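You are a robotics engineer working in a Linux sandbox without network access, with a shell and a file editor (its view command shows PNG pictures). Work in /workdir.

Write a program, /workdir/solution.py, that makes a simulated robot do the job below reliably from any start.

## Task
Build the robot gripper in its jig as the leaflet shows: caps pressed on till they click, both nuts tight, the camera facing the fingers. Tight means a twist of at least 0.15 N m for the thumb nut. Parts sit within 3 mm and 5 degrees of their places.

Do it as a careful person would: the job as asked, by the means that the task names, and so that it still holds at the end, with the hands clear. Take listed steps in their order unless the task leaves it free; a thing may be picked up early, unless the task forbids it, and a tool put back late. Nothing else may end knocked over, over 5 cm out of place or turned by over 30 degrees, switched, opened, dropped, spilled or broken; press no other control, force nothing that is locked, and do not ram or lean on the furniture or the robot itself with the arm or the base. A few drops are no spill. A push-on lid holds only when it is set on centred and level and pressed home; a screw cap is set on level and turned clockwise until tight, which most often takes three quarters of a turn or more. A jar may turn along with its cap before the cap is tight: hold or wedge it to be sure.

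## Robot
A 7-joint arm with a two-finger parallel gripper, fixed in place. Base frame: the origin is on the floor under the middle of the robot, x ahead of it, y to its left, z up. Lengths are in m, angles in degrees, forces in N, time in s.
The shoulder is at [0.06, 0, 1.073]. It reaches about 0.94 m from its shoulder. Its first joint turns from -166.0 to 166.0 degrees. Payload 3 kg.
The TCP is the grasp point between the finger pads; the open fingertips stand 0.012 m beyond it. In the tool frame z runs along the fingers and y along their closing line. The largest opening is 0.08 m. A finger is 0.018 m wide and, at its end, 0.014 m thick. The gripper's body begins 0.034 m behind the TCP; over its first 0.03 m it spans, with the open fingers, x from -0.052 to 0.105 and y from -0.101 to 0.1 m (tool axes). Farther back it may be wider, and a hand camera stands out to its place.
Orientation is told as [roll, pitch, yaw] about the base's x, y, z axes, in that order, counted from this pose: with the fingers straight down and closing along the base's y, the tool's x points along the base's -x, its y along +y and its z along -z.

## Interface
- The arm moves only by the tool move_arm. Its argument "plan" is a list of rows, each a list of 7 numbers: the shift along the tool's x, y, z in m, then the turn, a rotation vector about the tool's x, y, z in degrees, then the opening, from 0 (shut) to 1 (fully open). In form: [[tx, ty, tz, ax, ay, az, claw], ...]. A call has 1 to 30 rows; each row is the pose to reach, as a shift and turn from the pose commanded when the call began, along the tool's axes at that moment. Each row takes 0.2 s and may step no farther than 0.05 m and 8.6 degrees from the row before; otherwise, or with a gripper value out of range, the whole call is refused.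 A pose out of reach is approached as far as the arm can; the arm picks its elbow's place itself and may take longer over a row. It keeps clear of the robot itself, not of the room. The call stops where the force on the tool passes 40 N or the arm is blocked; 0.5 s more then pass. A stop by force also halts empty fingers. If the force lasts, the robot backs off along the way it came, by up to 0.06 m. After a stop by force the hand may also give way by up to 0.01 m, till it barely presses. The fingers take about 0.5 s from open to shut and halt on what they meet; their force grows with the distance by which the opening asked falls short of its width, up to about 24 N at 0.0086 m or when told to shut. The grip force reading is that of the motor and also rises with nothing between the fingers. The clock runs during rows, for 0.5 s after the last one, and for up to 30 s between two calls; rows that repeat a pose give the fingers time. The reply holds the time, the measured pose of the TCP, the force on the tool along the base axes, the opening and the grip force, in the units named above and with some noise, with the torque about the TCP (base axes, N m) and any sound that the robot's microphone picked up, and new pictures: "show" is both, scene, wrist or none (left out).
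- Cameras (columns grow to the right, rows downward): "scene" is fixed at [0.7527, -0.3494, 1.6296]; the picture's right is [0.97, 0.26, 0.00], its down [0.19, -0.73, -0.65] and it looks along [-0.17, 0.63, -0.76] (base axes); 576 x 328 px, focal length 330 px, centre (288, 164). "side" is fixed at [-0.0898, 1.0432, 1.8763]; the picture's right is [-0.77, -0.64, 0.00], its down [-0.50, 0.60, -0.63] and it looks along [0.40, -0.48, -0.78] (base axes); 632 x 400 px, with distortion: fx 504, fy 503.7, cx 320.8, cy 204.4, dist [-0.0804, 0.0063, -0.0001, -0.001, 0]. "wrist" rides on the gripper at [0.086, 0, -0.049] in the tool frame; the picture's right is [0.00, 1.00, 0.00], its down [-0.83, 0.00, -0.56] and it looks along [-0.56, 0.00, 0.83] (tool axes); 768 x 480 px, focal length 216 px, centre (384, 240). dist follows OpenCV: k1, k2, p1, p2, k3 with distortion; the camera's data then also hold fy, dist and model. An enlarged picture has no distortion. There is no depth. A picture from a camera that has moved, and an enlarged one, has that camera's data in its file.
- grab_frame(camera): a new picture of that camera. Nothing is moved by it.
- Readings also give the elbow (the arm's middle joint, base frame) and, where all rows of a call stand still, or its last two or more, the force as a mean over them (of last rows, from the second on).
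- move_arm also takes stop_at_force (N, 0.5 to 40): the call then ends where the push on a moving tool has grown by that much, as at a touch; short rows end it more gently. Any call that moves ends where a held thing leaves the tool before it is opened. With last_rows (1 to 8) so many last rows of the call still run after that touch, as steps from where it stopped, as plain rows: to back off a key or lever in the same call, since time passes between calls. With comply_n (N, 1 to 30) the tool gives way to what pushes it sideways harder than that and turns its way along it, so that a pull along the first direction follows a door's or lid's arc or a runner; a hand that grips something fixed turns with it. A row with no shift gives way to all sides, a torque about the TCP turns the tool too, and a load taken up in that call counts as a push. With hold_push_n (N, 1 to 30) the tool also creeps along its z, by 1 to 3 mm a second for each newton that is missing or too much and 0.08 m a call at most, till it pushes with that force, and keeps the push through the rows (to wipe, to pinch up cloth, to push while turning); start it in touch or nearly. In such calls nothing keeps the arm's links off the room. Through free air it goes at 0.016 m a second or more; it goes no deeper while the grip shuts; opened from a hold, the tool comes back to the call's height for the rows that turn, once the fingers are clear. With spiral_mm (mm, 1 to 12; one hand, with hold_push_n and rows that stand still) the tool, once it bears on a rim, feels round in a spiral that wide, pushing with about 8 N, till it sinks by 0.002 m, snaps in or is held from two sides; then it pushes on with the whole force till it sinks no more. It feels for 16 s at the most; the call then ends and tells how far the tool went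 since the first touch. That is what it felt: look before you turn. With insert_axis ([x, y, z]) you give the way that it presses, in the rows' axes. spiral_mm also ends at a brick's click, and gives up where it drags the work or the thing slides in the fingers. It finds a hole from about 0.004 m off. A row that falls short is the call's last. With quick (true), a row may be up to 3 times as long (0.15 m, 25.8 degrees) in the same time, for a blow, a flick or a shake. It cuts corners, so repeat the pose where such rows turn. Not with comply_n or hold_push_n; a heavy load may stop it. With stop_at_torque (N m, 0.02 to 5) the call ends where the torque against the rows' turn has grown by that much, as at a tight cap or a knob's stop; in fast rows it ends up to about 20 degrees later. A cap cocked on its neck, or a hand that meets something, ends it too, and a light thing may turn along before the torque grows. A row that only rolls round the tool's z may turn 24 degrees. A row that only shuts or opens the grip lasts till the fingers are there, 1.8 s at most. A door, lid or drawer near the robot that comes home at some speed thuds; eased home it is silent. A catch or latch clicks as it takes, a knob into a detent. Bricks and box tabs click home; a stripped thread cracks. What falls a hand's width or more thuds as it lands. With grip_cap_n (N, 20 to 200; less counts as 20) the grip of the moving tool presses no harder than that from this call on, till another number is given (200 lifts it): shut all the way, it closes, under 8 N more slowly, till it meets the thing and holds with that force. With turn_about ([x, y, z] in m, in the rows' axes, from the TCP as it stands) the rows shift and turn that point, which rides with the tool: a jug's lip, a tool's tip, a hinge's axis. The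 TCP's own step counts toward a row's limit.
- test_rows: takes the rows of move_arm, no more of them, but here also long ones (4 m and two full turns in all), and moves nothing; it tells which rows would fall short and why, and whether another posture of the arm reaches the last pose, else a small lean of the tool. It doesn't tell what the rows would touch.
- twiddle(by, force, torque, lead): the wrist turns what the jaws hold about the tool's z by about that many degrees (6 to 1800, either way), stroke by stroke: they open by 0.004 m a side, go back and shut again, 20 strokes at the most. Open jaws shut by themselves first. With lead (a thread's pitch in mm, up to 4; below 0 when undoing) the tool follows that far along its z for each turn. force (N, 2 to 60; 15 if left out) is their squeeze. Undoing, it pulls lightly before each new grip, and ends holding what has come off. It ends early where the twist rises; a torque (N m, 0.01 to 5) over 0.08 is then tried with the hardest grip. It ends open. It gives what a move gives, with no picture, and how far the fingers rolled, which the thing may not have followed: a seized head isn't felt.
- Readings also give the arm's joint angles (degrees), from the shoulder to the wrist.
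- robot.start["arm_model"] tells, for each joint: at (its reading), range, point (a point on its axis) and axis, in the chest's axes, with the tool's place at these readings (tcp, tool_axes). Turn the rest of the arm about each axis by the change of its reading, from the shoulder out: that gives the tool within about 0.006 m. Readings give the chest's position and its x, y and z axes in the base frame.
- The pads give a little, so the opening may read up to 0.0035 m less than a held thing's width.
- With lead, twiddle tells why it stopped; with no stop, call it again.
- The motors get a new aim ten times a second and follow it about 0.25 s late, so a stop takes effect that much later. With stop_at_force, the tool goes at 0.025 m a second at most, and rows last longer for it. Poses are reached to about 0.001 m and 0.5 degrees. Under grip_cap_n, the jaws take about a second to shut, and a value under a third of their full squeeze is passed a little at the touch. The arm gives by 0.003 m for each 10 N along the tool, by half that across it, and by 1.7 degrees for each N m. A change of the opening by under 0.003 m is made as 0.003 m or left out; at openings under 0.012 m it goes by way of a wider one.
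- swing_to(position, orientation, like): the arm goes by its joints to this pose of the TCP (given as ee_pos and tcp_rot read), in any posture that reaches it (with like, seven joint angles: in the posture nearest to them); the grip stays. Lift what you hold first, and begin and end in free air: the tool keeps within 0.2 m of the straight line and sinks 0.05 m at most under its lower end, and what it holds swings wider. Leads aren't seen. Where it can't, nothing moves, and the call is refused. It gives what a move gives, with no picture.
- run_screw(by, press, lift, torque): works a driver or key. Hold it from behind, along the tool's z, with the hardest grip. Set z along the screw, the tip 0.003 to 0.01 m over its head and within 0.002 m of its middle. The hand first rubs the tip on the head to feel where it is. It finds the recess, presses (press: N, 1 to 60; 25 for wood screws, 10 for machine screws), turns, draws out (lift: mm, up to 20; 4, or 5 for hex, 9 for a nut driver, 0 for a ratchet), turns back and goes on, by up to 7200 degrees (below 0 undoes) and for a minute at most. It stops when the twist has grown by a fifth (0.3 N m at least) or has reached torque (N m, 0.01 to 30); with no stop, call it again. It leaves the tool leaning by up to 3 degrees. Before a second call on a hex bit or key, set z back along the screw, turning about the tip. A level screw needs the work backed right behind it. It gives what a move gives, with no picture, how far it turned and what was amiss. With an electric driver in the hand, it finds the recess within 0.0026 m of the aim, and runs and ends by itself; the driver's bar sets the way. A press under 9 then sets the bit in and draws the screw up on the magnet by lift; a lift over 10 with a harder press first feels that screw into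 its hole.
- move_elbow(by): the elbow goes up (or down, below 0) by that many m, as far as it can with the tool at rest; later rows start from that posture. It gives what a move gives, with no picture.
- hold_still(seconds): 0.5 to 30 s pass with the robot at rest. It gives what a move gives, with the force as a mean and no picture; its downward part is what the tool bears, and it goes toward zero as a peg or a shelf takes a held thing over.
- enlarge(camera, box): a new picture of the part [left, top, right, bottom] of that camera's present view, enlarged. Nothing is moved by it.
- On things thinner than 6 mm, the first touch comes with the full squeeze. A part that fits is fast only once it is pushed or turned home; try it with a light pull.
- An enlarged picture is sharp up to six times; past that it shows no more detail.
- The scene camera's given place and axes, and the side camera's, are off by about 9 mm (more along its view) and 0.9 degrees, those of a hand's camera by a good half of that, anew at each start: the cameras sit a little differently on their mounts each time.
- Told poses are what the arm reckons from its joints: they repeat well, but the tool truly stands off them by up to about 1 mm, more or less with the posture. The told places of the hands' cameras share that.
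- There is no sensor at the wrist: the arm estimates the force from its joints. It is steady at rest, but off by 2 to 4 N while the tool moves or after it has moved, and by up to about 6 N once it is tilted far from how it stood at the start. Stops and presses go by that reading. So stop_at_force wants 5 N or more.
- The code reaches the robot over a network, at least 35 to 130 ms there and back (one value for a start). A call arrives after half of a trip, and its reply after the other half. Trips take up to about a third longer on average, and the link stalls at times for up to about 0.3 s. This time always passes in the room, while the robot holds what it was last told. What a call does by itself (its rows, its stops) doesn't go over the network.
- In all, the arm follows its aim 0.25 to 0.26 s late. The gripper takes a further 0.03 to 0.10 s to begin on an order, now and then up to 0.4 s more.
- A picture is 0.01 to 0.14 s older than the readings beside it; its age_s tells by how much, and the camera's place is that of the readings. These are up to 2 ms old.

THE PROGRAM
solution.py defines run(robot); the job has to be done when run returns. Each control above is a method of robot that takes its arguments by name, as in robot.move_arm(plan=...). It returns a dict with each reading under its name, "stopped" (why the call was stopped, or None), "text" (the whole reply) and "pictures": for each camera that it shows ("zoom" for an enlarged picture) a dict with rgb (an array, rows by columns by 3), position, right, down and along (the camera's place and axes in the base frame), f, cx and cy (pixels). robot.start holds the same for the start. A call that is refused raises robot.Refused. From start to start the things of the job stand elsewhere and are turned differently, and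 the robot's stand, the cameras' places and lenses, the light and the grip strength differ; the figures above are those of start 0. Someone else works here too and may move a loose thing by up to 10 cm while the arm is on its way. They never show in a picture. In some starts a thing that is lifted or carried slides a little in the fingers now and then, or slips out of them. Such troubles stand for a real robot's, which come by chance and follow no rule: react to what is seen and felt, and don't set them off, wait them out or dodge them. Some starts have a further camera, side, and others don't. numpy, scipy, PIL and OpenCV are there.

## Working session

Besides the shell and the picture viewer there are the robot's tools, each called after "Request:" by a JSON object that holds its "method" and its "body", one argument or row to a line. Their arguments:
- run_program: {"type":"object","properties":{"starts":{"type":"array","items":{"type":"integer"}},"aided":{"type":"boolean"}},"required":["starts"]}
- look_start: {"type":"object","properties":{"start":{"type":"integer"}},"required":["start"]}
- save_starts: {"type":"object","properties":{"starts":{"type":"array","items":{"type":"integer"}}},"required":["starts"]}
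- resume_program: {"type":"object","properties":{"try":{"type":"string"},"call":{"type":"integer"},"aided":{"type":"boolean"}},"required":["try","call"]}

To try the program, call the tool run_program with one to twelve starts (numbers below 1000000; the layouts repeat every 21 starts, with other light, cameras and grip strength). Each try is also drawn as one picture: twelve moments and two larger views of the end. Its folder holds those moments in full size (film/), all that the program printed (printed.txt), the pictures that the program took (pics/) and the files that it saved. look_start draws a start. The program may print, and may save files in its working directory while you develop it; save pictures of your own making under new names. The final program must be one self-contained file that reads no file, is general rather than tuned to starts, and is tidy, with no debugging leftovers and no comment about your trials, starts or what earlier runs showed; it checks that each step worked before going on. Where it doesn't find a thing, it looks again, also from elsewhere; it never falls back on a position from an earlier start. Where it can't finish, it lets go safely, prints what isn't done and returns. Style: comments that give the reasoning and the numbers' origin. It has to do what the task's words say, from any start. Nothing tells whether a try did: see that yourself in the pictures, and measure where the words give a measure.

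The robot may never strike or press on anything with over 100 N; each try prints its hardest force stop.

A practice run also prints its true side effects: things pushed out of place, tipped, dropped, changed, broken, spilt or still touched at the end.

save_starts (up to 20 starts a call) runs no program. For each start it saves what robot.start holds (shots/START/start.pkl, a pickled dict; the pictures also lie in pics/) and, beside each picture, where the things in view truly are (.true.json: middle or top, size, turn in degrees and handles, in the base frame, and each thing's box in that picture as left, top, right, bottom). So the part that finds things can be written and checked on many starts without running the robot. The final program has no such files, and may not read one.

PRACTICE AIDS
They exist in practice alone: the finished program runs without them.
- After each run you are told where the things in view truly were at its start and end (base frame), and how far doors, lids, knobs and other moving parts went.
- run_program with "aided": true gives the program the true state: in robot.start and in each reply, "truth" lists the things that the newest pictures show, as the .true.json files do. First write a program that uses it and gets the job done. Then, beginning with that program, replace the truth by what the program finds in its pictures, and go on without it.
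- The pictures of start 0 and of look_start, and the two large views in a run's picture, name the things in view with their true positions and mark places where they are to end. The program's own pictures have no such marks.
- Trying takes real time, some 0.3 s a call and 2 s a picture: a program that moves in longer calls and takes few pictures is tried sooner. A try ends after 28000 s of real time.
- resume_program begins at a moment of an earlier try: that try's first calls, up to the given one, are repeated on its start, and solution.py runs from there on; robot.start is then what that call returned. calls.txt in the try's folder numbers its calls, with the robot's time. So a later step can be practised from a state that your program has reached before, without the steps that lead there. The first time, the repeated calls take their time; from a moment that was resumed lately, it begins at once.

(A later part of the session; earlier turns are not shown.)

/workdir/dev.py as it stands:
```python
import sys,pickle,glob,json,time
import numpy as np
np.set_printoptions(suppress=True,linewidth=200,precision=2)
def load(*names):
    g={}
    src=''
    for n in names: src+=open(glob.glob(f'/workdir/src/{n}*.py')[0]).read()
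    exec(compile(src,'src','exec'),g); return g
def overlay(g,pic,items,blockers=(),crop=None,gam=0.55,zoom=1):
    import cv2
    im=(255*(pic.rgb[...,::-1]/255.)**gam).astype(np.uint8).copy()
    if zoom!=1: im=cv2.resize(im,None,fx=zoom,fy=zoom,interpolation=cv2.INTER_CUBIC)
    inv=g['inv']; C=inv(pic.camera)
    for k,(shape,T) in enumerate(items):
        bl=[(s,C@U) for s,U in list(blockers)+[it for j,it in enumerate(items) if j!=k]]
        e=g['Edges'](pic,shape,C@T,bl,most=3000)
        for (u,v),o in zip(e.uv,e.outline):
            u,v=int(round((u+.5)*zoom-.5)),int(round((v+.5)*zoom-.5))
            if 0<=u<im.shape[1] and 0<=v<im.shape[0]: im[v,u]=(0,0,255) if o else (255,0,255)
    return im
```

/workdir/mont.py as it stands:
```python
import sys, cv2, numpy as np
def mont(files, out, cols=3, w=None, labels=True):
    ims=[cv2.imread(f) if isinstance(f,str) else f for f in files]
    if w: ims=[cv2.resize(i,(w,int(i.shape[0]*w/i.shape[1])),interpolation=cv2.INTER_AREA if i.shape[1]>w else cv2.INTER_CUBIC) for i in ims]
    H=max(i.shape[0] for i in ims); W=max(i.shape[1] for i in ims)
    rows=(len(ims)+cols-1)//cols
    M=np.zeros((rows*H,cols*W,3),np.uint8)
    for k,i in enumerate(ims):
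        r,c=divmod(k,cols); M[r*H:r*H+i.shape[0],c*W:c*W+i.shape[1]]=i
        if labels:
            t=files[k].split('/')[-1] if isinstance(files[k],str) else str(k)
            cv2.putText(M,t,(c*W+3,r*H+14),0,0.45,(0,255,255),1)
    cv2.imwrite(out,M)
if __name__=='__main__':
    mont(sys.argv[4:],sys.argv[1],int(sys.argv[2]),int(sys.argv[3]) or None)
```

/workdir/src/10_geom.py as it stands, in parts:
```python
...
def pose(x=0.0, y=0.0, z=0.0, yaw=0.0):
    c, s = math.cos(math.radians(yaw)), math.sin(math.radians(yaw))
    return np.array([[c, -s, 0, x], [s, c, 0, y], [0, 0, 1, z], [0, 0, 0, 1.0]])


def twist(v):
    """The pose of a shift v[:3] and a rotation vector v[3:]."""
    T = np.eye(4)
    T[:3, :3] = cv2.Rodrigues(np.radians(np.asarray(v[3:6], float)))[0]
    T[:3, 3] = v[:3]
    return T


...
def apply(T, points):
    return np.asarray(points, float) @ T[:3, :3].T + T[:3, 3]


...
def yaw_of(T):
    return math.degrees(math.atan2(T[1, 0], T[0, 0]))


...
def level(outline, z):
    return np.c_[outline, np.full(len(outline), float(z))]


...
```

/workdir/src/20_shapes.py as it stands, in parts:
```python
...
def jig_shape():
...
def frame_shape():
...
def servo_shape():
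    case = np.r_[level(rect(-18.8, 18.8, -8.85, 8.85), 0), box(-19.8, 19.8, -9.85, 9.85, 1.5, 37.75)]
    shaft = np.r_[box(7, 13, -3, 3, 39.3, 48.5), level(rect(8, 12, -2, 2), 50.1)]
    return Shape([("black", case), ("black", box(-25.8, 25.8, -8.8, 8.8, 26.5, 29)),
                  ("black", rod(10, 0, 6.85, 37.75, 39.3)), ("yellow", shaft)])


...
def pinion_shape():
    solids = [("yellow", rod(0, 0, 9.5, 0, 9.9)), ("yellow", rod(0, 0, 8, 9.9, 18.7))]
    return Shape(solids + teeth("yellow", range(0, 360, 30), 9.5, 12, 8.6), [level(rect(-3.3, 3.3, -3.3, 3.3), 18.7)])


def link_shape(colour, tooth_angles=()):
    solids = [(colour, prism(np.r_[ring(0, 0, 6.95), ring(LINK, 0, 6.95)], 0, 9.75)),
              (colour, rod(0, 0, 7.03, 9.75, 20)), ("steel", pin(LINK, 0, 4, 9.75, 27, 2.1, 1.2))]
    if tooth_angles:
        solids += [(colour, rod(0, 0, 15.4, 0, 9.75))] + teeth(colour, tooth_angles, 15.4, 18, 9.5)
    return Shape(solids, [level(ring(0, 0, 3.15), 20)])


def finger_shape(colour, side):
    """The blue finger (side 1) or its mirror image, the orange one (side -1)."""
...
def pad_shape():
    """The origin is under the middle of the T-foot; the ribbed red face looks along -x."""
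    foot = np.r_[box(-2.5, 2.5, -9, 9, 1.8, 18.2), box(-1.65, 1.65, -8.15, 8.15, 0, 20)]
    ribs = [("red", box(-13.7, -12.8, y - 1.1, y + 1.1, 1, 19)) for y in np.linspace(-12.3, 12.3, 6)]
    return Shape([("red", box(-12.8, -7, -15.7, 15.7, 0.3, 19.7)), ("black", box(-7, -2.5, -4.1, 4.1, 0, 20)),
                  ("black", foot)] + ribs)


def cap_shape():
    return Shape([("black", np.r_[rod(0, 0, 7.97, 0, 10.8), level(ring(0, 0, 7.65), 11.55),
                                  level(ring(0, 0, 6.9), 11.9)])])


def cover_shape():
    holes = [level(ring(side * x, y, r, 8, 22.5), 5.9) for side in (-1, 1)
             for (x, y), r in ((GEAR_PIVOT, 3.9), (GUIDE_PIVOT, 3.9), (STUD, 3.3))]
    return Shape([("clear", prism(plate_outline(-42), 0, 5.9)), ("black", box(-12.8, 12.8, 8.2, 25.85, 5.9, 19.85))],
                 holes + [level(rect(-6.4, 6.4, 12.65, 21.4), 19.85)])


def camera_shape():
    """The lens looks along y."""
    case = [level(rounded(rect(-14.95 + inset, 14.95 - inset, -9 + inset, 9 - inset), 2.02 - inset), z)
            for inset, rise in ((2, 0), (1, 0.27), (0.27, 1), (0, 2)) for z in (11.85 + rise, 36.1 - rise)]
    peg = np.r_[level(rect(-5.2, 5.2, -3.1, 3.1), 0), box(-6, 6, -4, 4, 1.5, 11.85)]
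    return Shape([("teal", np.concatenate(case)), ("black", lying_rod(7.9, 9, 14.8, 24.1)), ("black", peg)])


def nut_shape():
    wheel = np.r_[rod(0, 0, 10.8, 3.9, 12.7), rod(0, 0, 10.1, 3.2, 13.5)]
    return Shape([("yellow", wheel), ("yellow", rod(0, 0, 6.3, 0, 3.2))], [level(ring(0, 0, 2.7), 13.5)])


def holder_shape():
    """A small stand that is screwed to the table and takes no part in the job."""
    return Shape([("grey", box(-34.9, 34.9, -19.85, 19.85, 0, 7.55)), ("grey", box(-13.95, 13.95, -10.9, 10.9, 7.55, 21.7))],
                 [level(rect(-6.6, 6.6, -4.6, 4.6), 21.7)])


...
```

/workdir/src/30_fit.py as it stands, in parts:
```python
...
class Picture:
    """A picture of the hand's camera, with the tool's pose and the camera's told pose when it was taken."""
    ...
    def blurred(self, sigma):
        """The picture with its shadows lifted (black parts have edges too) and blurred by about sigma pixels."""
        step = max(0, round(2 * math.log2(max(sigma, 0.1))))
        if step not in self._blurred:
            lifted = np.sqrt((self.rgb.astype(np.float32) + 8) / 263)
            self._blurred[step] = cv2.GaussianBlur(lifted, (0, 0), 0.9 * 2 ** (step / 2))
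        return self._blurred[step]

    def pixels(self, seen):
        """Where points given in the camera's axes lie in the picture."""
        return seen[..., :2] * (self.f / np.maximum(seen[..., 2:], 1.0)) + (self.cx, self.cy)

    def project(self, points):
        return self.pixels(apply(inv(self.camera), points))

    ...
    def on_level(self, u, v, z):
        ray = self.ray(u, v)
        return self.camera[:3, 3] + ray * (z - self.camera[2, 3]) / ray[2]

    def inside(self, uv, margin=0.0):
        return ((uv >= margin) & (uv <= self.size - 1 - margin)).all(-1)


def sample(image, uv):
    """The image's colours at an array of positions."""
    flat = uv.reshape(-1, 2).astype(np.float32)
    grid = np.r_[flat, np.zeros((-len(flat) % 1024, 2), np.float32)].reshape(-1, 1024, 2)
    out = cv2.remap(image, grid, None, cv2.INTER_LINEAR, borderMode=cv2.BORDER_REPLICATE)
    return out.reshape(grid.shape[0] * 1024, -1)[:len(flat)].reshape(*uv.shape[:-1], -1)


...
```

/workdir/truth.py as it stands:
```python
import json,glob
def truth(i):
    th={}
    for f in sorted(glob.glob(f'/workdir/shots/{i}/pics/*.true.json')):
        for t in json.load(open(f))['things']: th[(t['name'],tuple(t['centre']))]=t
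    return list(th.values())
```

View /workdir/v/a.png

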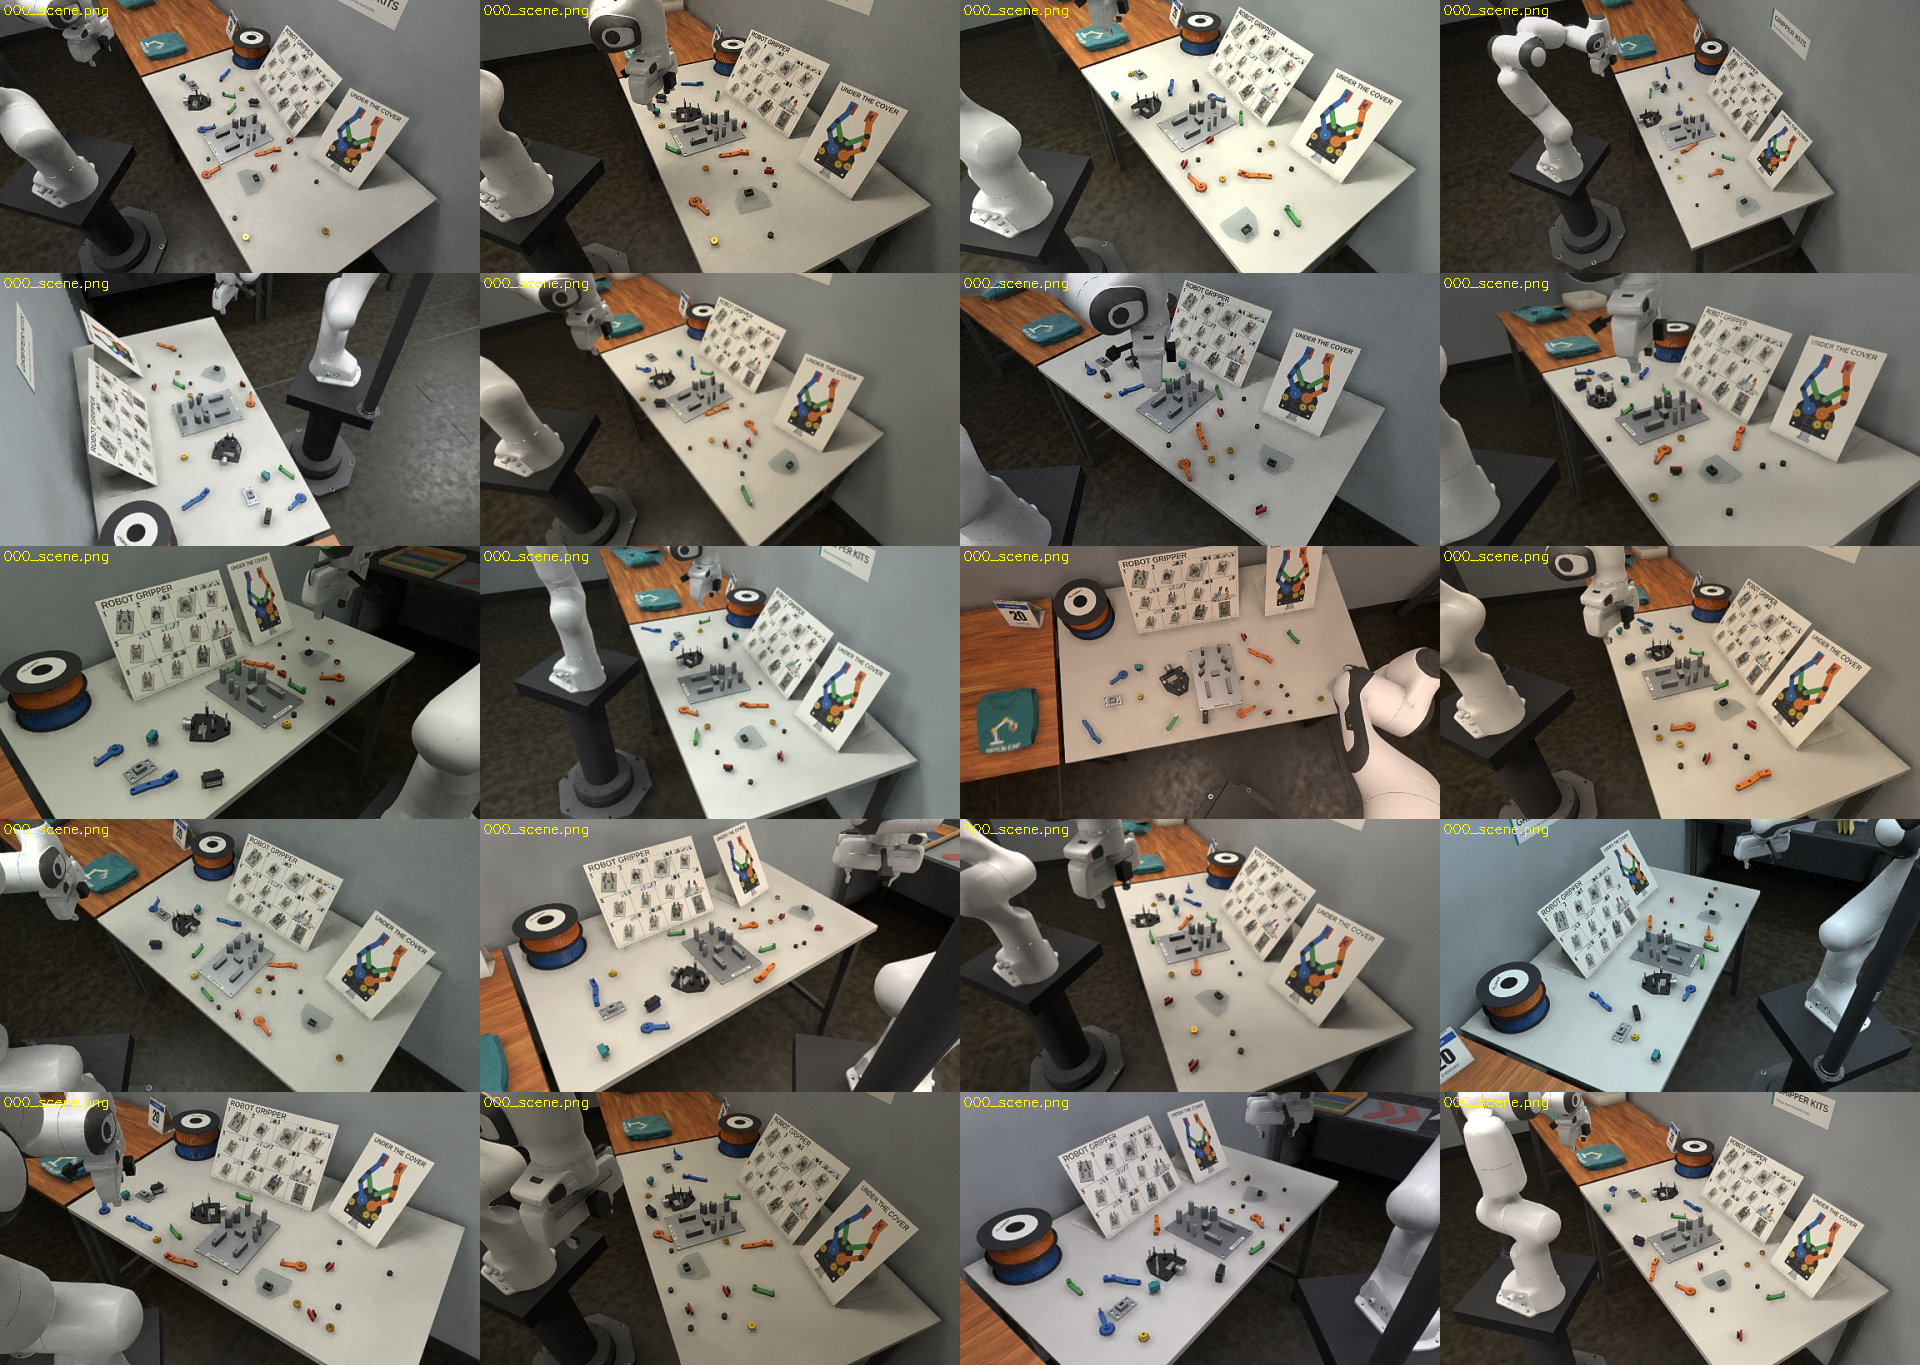

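View /workdir/v/b.png

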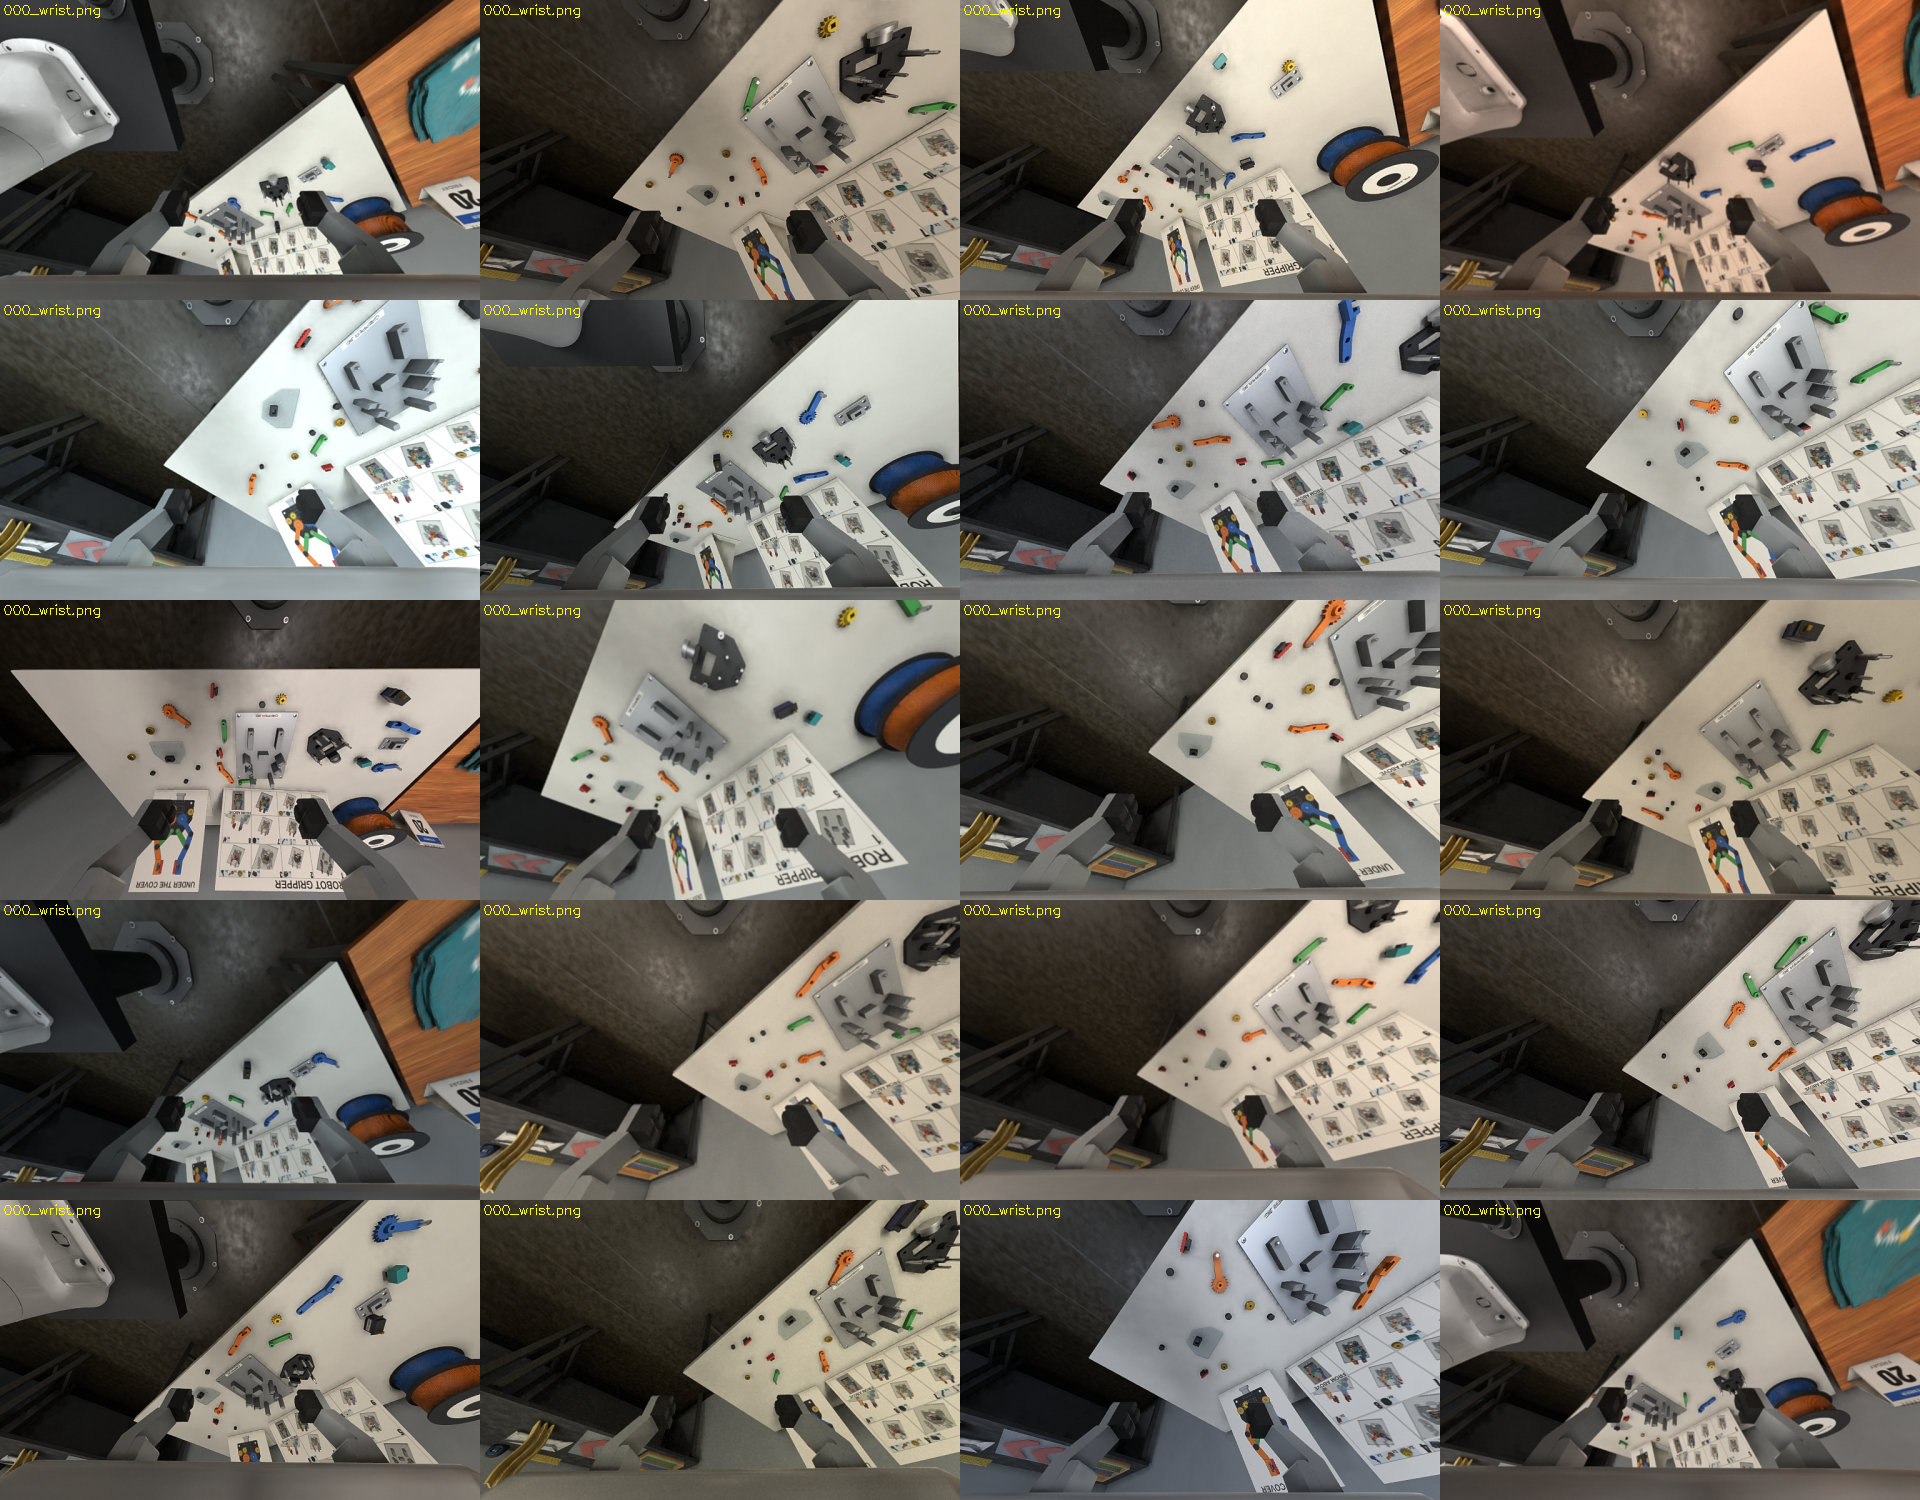

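```bash
cd /workdir; cat > src/05_robot.py <<'EOF'
# The hand's camera in the tool's axes (columns: the picture's right, down, view, and its place), from the data sheet.
CAMERA_MOUNT = np.array([[0, -0.82694, -0.56229, 85.9], [1, 0, 0, 0], [0, -0.56229, 0.82694, -49.3], [0, 0, 0, 1]])


EOF
cat > t1.py <<'EOF'
from dev import *
from mont import mont
t=time.time()
g=load('00','05','10','20','30'); globals().update(g)
S=pickle.load(open('runs/004_start0/survey0.pkl','rb')); S.update(pickle.load(open('runs/005_start0/survey1.pkl','rb')))
corr=twist([-3.33,2.49,1.16,-0.44,0.39,-0.19])
items={'jig':(jig_shape(),(548.1,349.7,-44.96)),'frame':(frame_shape(),(344.1,532.5,-71.95)),'servo':(servo_shape(),(585.8,574.1,7.3)),
'pinion':(pinion_shape(),(504,672.4,-120)),'guide':(link_shape('green'),(430,607.4,-1.7)),'gearB':(link_shape('blue',range(40,321,20)),(405,369.1,31)),
'gearO':(link_shape('orange',range(50,311,20)),(497,161.3,47.5)),'fingerB':(finger_shape('blue',1),(401.6,803,-176.3)),'cap':(cap_shape(),(480.7,229.9,0)),
'camera':(camera_shape(),(199.8,664.7,-116.3)),'cover':(cover_shape(),(666.7,179.6,-53.4)),'plate':(holder_shape(),(262.1,636,-44.9)),'nut':(nut_shape(),(695.5,-31.9,0)),
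'pad':(pad_shape(),(729,255,159))}
print('shapes',time.time()-t)
ims=[]
for name,(shape,(x,y,yaw)) in items.items():
    pics=[Picture(d) for d in S[name]]
    for p in pics: p.camera=p.told@corr
    t=time.time()
    T0=pose(x,y,735,yaw)
    sights=[(p,shape,(lambda v,C=inv(p.camera): C@T0@twist(v)),()) for p in pics]
    f=Fit(sights,[3,3,1,0,0,5],(3,2,1.2,0.7,0.45))
    T=T0@twist(f.x)
    singles=[Fit([s],[3,3,0,0,0,5],(2,1.2,0.7,0.45),start=f.x+[1,-1,0,0,0,1]) for s in sights]
    print(name,len(pics),len(shape.points),f.x,f.error,'sup %.2f'%f.support,f.count,'t %.2f'%(time.time()-t),'| singles sd',np.std([s.x-f.x for s in singles],0)[[0,1,5]],np.array([s.support for s in singles]),T[:3,3])
    ims.append(overlay(g,pics[0],[(shape,T)]))
mont(ims,'v/a.png',4,480)
EOF
python t1.py
```

```text
shapes 1.3146770000457764
jig 7 4112 [ 0.01  0.   -0.43  0.    0.   -0.01] [0.02 0.02 0.04 0.   0.   0.02] sup 0.82 3728 t 0.44 | singles sd [0.13 0.1  0.03] [0.8  0.78 0.7  0.82 0.87 0.93 0.91] [548.11 349.7  734.57]
frame 6 6933 [-0.03  0.07 -0.44  0.    0.   -0.01] [0.02 0.02 0.03 0.   0.   0.02] sup 0.71 2961 t 0.40 | singles sd [0.23 0.15 0.03] [0.83 0.81 0.86 0.91 0.82 0.91] [344.16 532.55 734.56]
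servo 6 1498 [ 0.03  0.06 -0.45  0.    0.    0.03] [0.01 0.01 0.02 0.   0.   0.04] sup 0.85 3423 t 0.39 | singles sd [0.11 0.13 0.14] [0.88 0.87 0.92 0.84 0.93 0.85] [585.82 574.16 734.55]
pinion 6 2416 [ 0.01  0.07 -0.33  0.    0.    0.02] [0.02 0.01 0.03 0.   0.   0.08] sup 0.81 3234 t 0.45 | singles sd [0.17 0.1  0.05] [0.84 0.81 0.82 0.81 0.86 0.81] [504.05 672.36 734.67]
guide 6 1724 [-0.08 -0.04 -0.43  0.    0.   -0.02] [0.02 0.02 0.02 0.   0.   0.03] sup 0.93 2371 t 0.26 | singles sd [0.13 0.08 0.05] [0.93 0.98 0.99 0.96 0.94 0.92] [429.92 607.36 734.57]
gearB 6 2421 [ 0.04 -0.06 -0.41  0.    0.    0.02] [0.01 0.01 0.02 0.   0.   0.02] sup 0.75 2912 t 0.36 | singles sd [0.22 0.1  0.04] [0.84 0.92 0.78 0.88 0.79 0.81] [405.06 369.07 734.59]
gearO 6 2374 [ 0.07 -0.05 -0.28  0.    0.   -0.06] [0.01 0.01 0.02 0.   0.   0.02] sup 0.82 2985 t 0.34 | singles sd [0.17 0.1  0.04] [0.87 0.86 0.89 0.85 0.93 0.83] [497.08 161.32 734.72]
fingerB 6 864 [ 0.05 -0.03 -0.47  0.    0.    0.07] [0.02 0.02 0.02 0.   0.   0.02] sup 0.82 2288 t 0.22 | singles sd [0.18 0.18 0.04] [0.94 0.97 0.94 0.92 0.94 0.98] [401.55 803.03 734.53]
cap 6 1008 [ 0.01 -0.02 -0.3   0.    0.   -1.72] [0.02 0.02 0.03 0.   0.   1.06] sup 0.99 1034 t 0.20 | singles sd [0.07 0.05 0.61] [1.   1.   1.   1.   0.96 1.  ] [480.71 229.88 734.7 ]
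camera 6 3494 [-0.05 -0.1  -0.25  0.    0.   -0.03] [0.02 0.01 0.02 0.   0.   0.09] sup 0.83 1883 t 0.37 | singles sd [0.21 0.26 0.3 ] [0.93 0.94 0.85 0.91 0.96 0.8 ] [199.73 664.79 734.75]
cover 6 1136 [-0.07 -0.   -0.58  0.    0.    0.06] [0.02 0.02 0.02 0.   0.   0.03] sup 0.85 3166 t 0.24 | singles sd [0.16 0.14 0.05] [0.89 0.92 0.97 0.94 0.87 0.91] [666.66 179.65 734.42]
plate 6 990 [ 0.03  0.1  -0.41  0.    0.    0.14] [0.01 0.02 0.02 0.   0.   0.04] sup 0.79 2751 t 0.29 | singles sd [0.08 0.25 0.04] [0.89 0.96 0.97 0.87 0.7  0.89] [262.19 636.05 734.59]
nut 4 1368 [-0.   -0.02 -0.06  0.    0.   -3.76] [0.02 0.02 0.03 0.   0.   1.15] sup 0.90 1268 t 0.18 | singles sd [0.09 0.14 1.24] [0.98 0.83 0.99 0.99] [695.5  -31.92 734.94]
pad 6 2200 [-0.23 -0.01 -0.43  0.    0.    0.17] [0.01 0.02 0.02 0.   0.   0.07] sup 0.75 2948 t 0.40 | singles sd [0.14 0.79 0.5 ] [0.97 0.97 0.92 0.81 0.91 0.63] [729.22 254.93 734.57]
```

View /workdir/v/a.png

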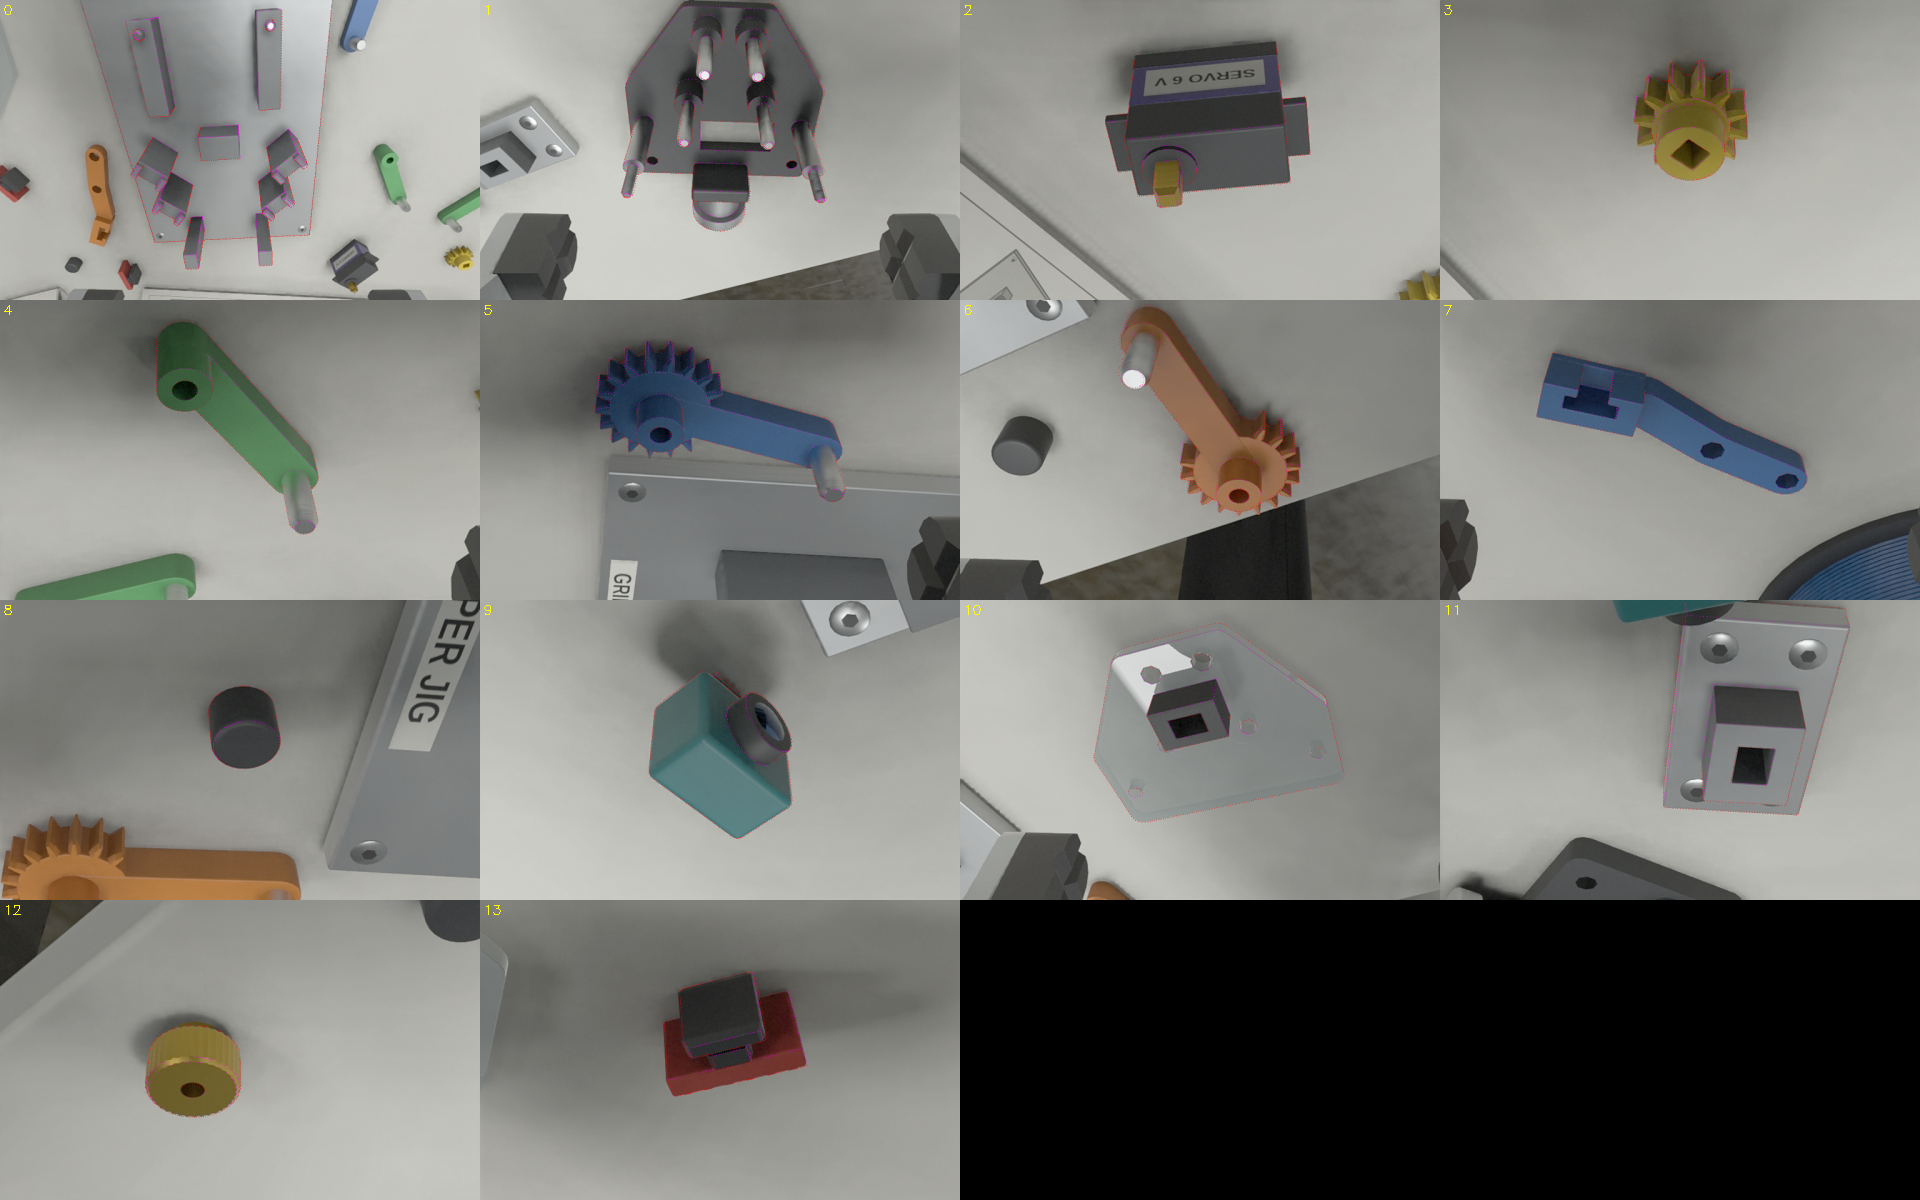

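```bash
cd /workdir; cat > t2.py <<'EOF'
from dev import *
from mont import mont
g=load('00','05','10','20','30'); globals().update(g)
JIG=jig_shape()
def find_jig(picture, table):
    """The jig's pose and the support for it."""
    step, half = 2.0, 300
    centre = picture.on_level(picture.cx, picture.cy*0.7, table)[:2]
    (x0, y0, _), (x1, y1, top) = JIG.solids[0].min(0), JIG.solids[0].max(0)
    w, h = round((x1 - x0) / 2 / step), round((y1 - y0) / 2 / step)
    axis = (np.arange(2 * half) - half) * step
    grid = np.stack(np.meshgrid(axis, axis), -1).reshape(-1, 2)
    seen = apply(inv(picture.camera), level(grid + centre, table + top))
    uv = picture.pixels(seen)
    plan = sample(picture.blurred(1), uv).mean(1).reshape(2 * half, -1)
    valid = (picture.inside(uv) & (seen[:,2]>0)).reshape(plan.shape)
    found = []
    for yaw in range(0, 180, 3):
        M = cv2.getRotationMatrix2D((half, half), yaw, 1)
        turned = cv2.warpAffine(plan, M, plan.shape)
        ok = cv2.warpAffine(valid.astype(np.float32), M, plan.shape)
        gx, gy = cv2.Sobel(turned, -1, 1, 0), cv2.Sobel(turned, -1, 0, 1)
        norm = np.hypot(gx, gy) + 0.06
        gx, gy = ok*gx / norm, ok*gy / norm
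        sides = [cv2.dilate(np.abs(cv2.blur(g*np.abs(g), size)), np.ones((3, 3))) for g, size in ((gx, (1, 2 * h)), (gy, (2 * w, 1)))]
        score = sum(np.sqrt(np.roll(sides[0], s * w, 1)) + np.sqrt(np.roll(sides[1], s * h, 0)) for s in (-1, 1))
        v, u = np.unravel_index(score.argmax(), score.shape)
        found.append((score[v, u], pose(*centre, table, yaw) @ pose((u - half) * step, (v - half) * step)))
    found.sort(key=lambda f: -f[0])
    best=[]
    C = inv(picture.camera)
    for sc, T in found[:4]:
        for flip in (0, 180):
            T0 = T @ pose(yaw=flip) @ pose(0, -(y0 + y1) / 2)
            fit = Fit([(picture, JIG, lambda x: C @ T0 @ twist(x), ())], [8, 8, 8, 0.5, 0.5, 4], (6, 4, 2.5,1.5))
            best.append((fit.support, sc,T0 @ twist(fit.x)))
    best.sort(key=lambda f:-f[0])
    return best
ims=[];out={}
for i in range(20):
    st=pickle.load(open(f'shots/{i}/start.pkl','rb'))
    p=Picture(st['pictures']['wrist']); t=time.time()
    b=find_jig(p,735); T=b[0][2]; out[i]=T
    print(i,np.array([x[0] for x in b]),'%.2f'%b[0][1],T[:3,3],'%.1f'%yaw_of(T),'t %.1f'%(time.time()-t), np.array(st['ee_pos']))
    ims.append(overlay(g,p,[(JIG,T)]))
pickle.dump(out,open('jigs.pkl','wb'))
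mont(ims,'v/a.png',4,480)
EOF
python t2.py
```

```text
0 [0.82 0.3  0.3  0.29 0.25 0.21 0.17 0.16] 2.53 [540.92 348.26 730.68] -45.5 t 1.1 [0.02 0.4  1.02]
1 [0.43 0.4  0.39 0.37 0.32 0.32 0.28 0.24] 2.22 [687.27 818.26 730.19] 144.7 t 1.0 [0.4  0.28 1.  ]
2 [0.88 0.5  0.4  0.35 0.31 0.29 0.25 0.23] 2.64 [475.7  422.99 741.  ] -44.8 t 1.0 [0.22 0.48 1.09]
3 [0.24 0.24 0.24 0.24 0.23 0.22 0.22 0.13] 2.45 [ 29.94 696.88 736.54] -135.0 t 1.4 [0.07 0.45 1.02]
4 [0.76 0.76 0.44 0.31 0.3  0.3  0.28 0.25] 2.41 [404.97 423.1  733.33] -45.0 t 1.6 [0.47 0.12 1.04]
5 [0.85 0.84 0.55 0.54 0.34 0.31 0.27 0.27] 2.51 [544.59 353.74 738.16] -44.7 t 1.7 [0.23 0.31 1.02]
6 [0.65 0.5  0.44 0.42 0.41 0.38 0.37 0.37] 2.80 [438.7  456.66 730.64] -44.8 t 1.2 [0.42 0.27 1.03]
7 [0.86 0.47 0.46 0.43 0.42 0.42 0.33 0.28] 2.72 [371.69 458.36 734.05] -45.1 t 1.4 [0.42 0.23 1.04]
8 [0.51 0.49 0.47 0.47 0.42 0.38 0.13 0.12] 2.36 [ 937.55 -166.86  733.17] 82.7 t 1.7 [ 0.44 -0.17  1.05]
9 [0.7  0.42 0.41 0.41 0.39 0.35 0.32 0.26] 2.62 [517.33 170.35 744.11] -44.5 t 1.6 [0.44 0.31 1.04]
10 [0.31 0.28 0.27 0.26 0.25 0.25 0.24 0.23] 2.37 [478.21 477.97 734.4 ] 134.5 t 1.1 [0.55 0.05 1.05]
11 [0.8  0.8  0.79 0.56 0.55 0.38 0.33 0.24] 2.57 [476.78 418.95 739.48] -45.0 t 1.2 [0.39 0.24 1.02]
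12 [0.85 0.85 0.44 0.38 0.3  0.29 0.29 0.26] 2.56 [512.53 456.56 736.08] -45.0 t 1.3 [0.03 0.55 1.  ]
13 [0.83 0.49 0.34 0.34 0.3  0.27 0.26 0.26] 2.56 [438.07 456.35 746.64] -45.1 t 1.2 [0.43 0.08 1.08]
14 [0.69 0.67 0.54 0.47 0.44 0.43 0.4  0.39] 2.47 [483.38 341.74 728.8 ] -45.0 t 1.3 [0.44 0.05 1.1 ]
15 [0.83 0.46 0.44 0.36 0.35 0.32 0.27 0.23] 3.07 [469.62 418.57 740.95] -45.1 t 1.3 [0.48 0.08 1.08]
16 [0.87 0.87 0.52 0.47 0.43 0.41 0.37 0.35] 2.95 [405.04 424.01 730.99] -45.4 t 1.3 [0.11 0.38 1.03]
17 [0.83 0.83 0.51 0.5  0.48 0.35 0.32 0.27] 3.10 [452.75 383.99 730.38] -44.7 t 1.3 [ 0.43 -0.02  1.1 ]
18 [0.9  0.48 0.43 0.42 0.41 0.39 0.34 0.3 ] 2.68 [412.07 415.93 736.79] -45.0 t 1.6 [0.52 0.21 1.03]
19 [0.79 0.5  0.41 0.4  0.26 0.22 0.21 0.21] 2.46 [434.97 386.07 733.84] -45.5 t 1.3 [-0.    0.52  1.05]
```

```bash
cd /workdir; cat > t3.py <<'EOF'
from dev import *
from truth import truth
from mont import mont
import cv2
g=load('00','05','10','20','30'); globals().update(g)
J=pickle.load(open('jigs.pkl','rb'))
W=np.full((1000,1500,3),255,np.uint8)
px=lambda p:(int(750+p[0]),int(700-p[1]))
allp=[];ims=[]
for i,T in J.items():
    if i in (1,3,8,10): continue
    T=pose(*T[:2,3],735,-45)
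    pts=np.array([apply(inv(T),1000*np.array(t['centre'])) for t in truth(i)])
    allp+=list(pts)
    print(i,'robot',apply(inv(T),[60,0,735])[:2],'x',pts[:,0].min().round(),pts[:,0].max().round(),'y',pts[:,1].min().round(),pts[:,1].max().round(),len(pts), sorted(set(t['name'] for t in truth(i))-set(t['name'] for t in truth(0))))
    st=pickle.load(open(f'shots/{i}/start.pkl','rb'))
    p=Picture(st['pictures']['scene'])
    gx,gy=np.meshgrid(np.arange(-750,750,3.),np.arange(550,-250,-3.))
    P=apply(T,np.c_[gx.ravel(),gy.ravel(),0*gx.ravel()])
    im=sample(p.rgb,p.project(P)).reshape(*gx.shape,3)[...,::-1].copy()
    for x in range(-700,701,100): cv2.line(im,((x+750)//3,0),((x+750)//3,300),(0,0,255) if x==0 else (160,160,0),1)
    for y in range(-200,501,100): cv2.line(im,(0,(550-y)//3),(500,(550-y)//3),(0,0,255) if y==0 else (160,160,0),1)
    ims.append(im)
    d=st['pictures']['scene']; a=np.array(d['along']); q=1000*np.array(d['position']); q=q+a*(735-q[2])/a[2]; print('   aim',apply(inv(T),q)[:2])
mont(ims,'v/a.png',4)
EOF
python t3.py
```

```text
0 robot [ -93.81 -586.32] x -463.0 334.0 y -142.0 204.0 16 []
   aim [-25.37  44.66]
2 robot [   5.15 -593.04] x -422.0 491.0 y -160.0 176.0 16 []
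   aim [ 46.09 -15.23]
4 robot [  55.24 -543.11] x -496.0 450.0 y -163.0 194.0 16 []
   aim [ -53.35 -116.34]
5 robot [ -92.53 -592.79] x -332.0 474.0 y -176.0 153.0 16 []
   aim [91.96 61.17]
6 robot [  55.12 -590.69] x -404.0 465.0 y -169.0 198.0 16 []
   aim [86.58 66.71]
7 robot [ 103.71 -544.51] x -490.0 422.0 y -165.0 159.0 16 []
   aim [-44.44 110.97]
9 robot [-202.93 -443.84] x -515.0 483.0 y -138.0 236.0 16 []
   aim [-15.14  78.87]
11 robot [   1.53 -590.95] x -481.0 482.0 y -131.0 162.0 16 []
   aim [19.63 22.1 ]
12 robot [   2.85 -642.83] x -469.0 351.0 y -158.0 184.0 16 []
   aim [-18.87  36.26]
13 robot [  55.35 -590.02] x -471.0 430.0 y -140.0 208.0 16 []
   aim [-4.96 25.5 ]
14 robot [ -57.73 -541.02] x -440.0 481.0 y -146.0 161.0 16 []
   aim [68.69 23.3 ]
15 robot [   6.33 -585.61] x -445.0 451.0 y -140.0 185.0 16 []
   aim [ 32.25 -24.91]
16 robot [  55.84 -543.8 ] x -479.0 456.0 y -158.0 198.0 16 []
   aim [-31.32  65.31]
17 robot [  -6.19 -549.24] x -498.0 357.0 y -171.0 172.0 16 []
   aim [-1.68 75.64]
18 robot [  45.16 -543.06] x -472.0 387.0 y -168.0 185.0 16 []
   aim [-17.37  47.04]
19 robot [   7.85 -538.14] x -464.0 481.0 y -160.0 183.0 16 []
   aim [-60.19  43.67]
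```

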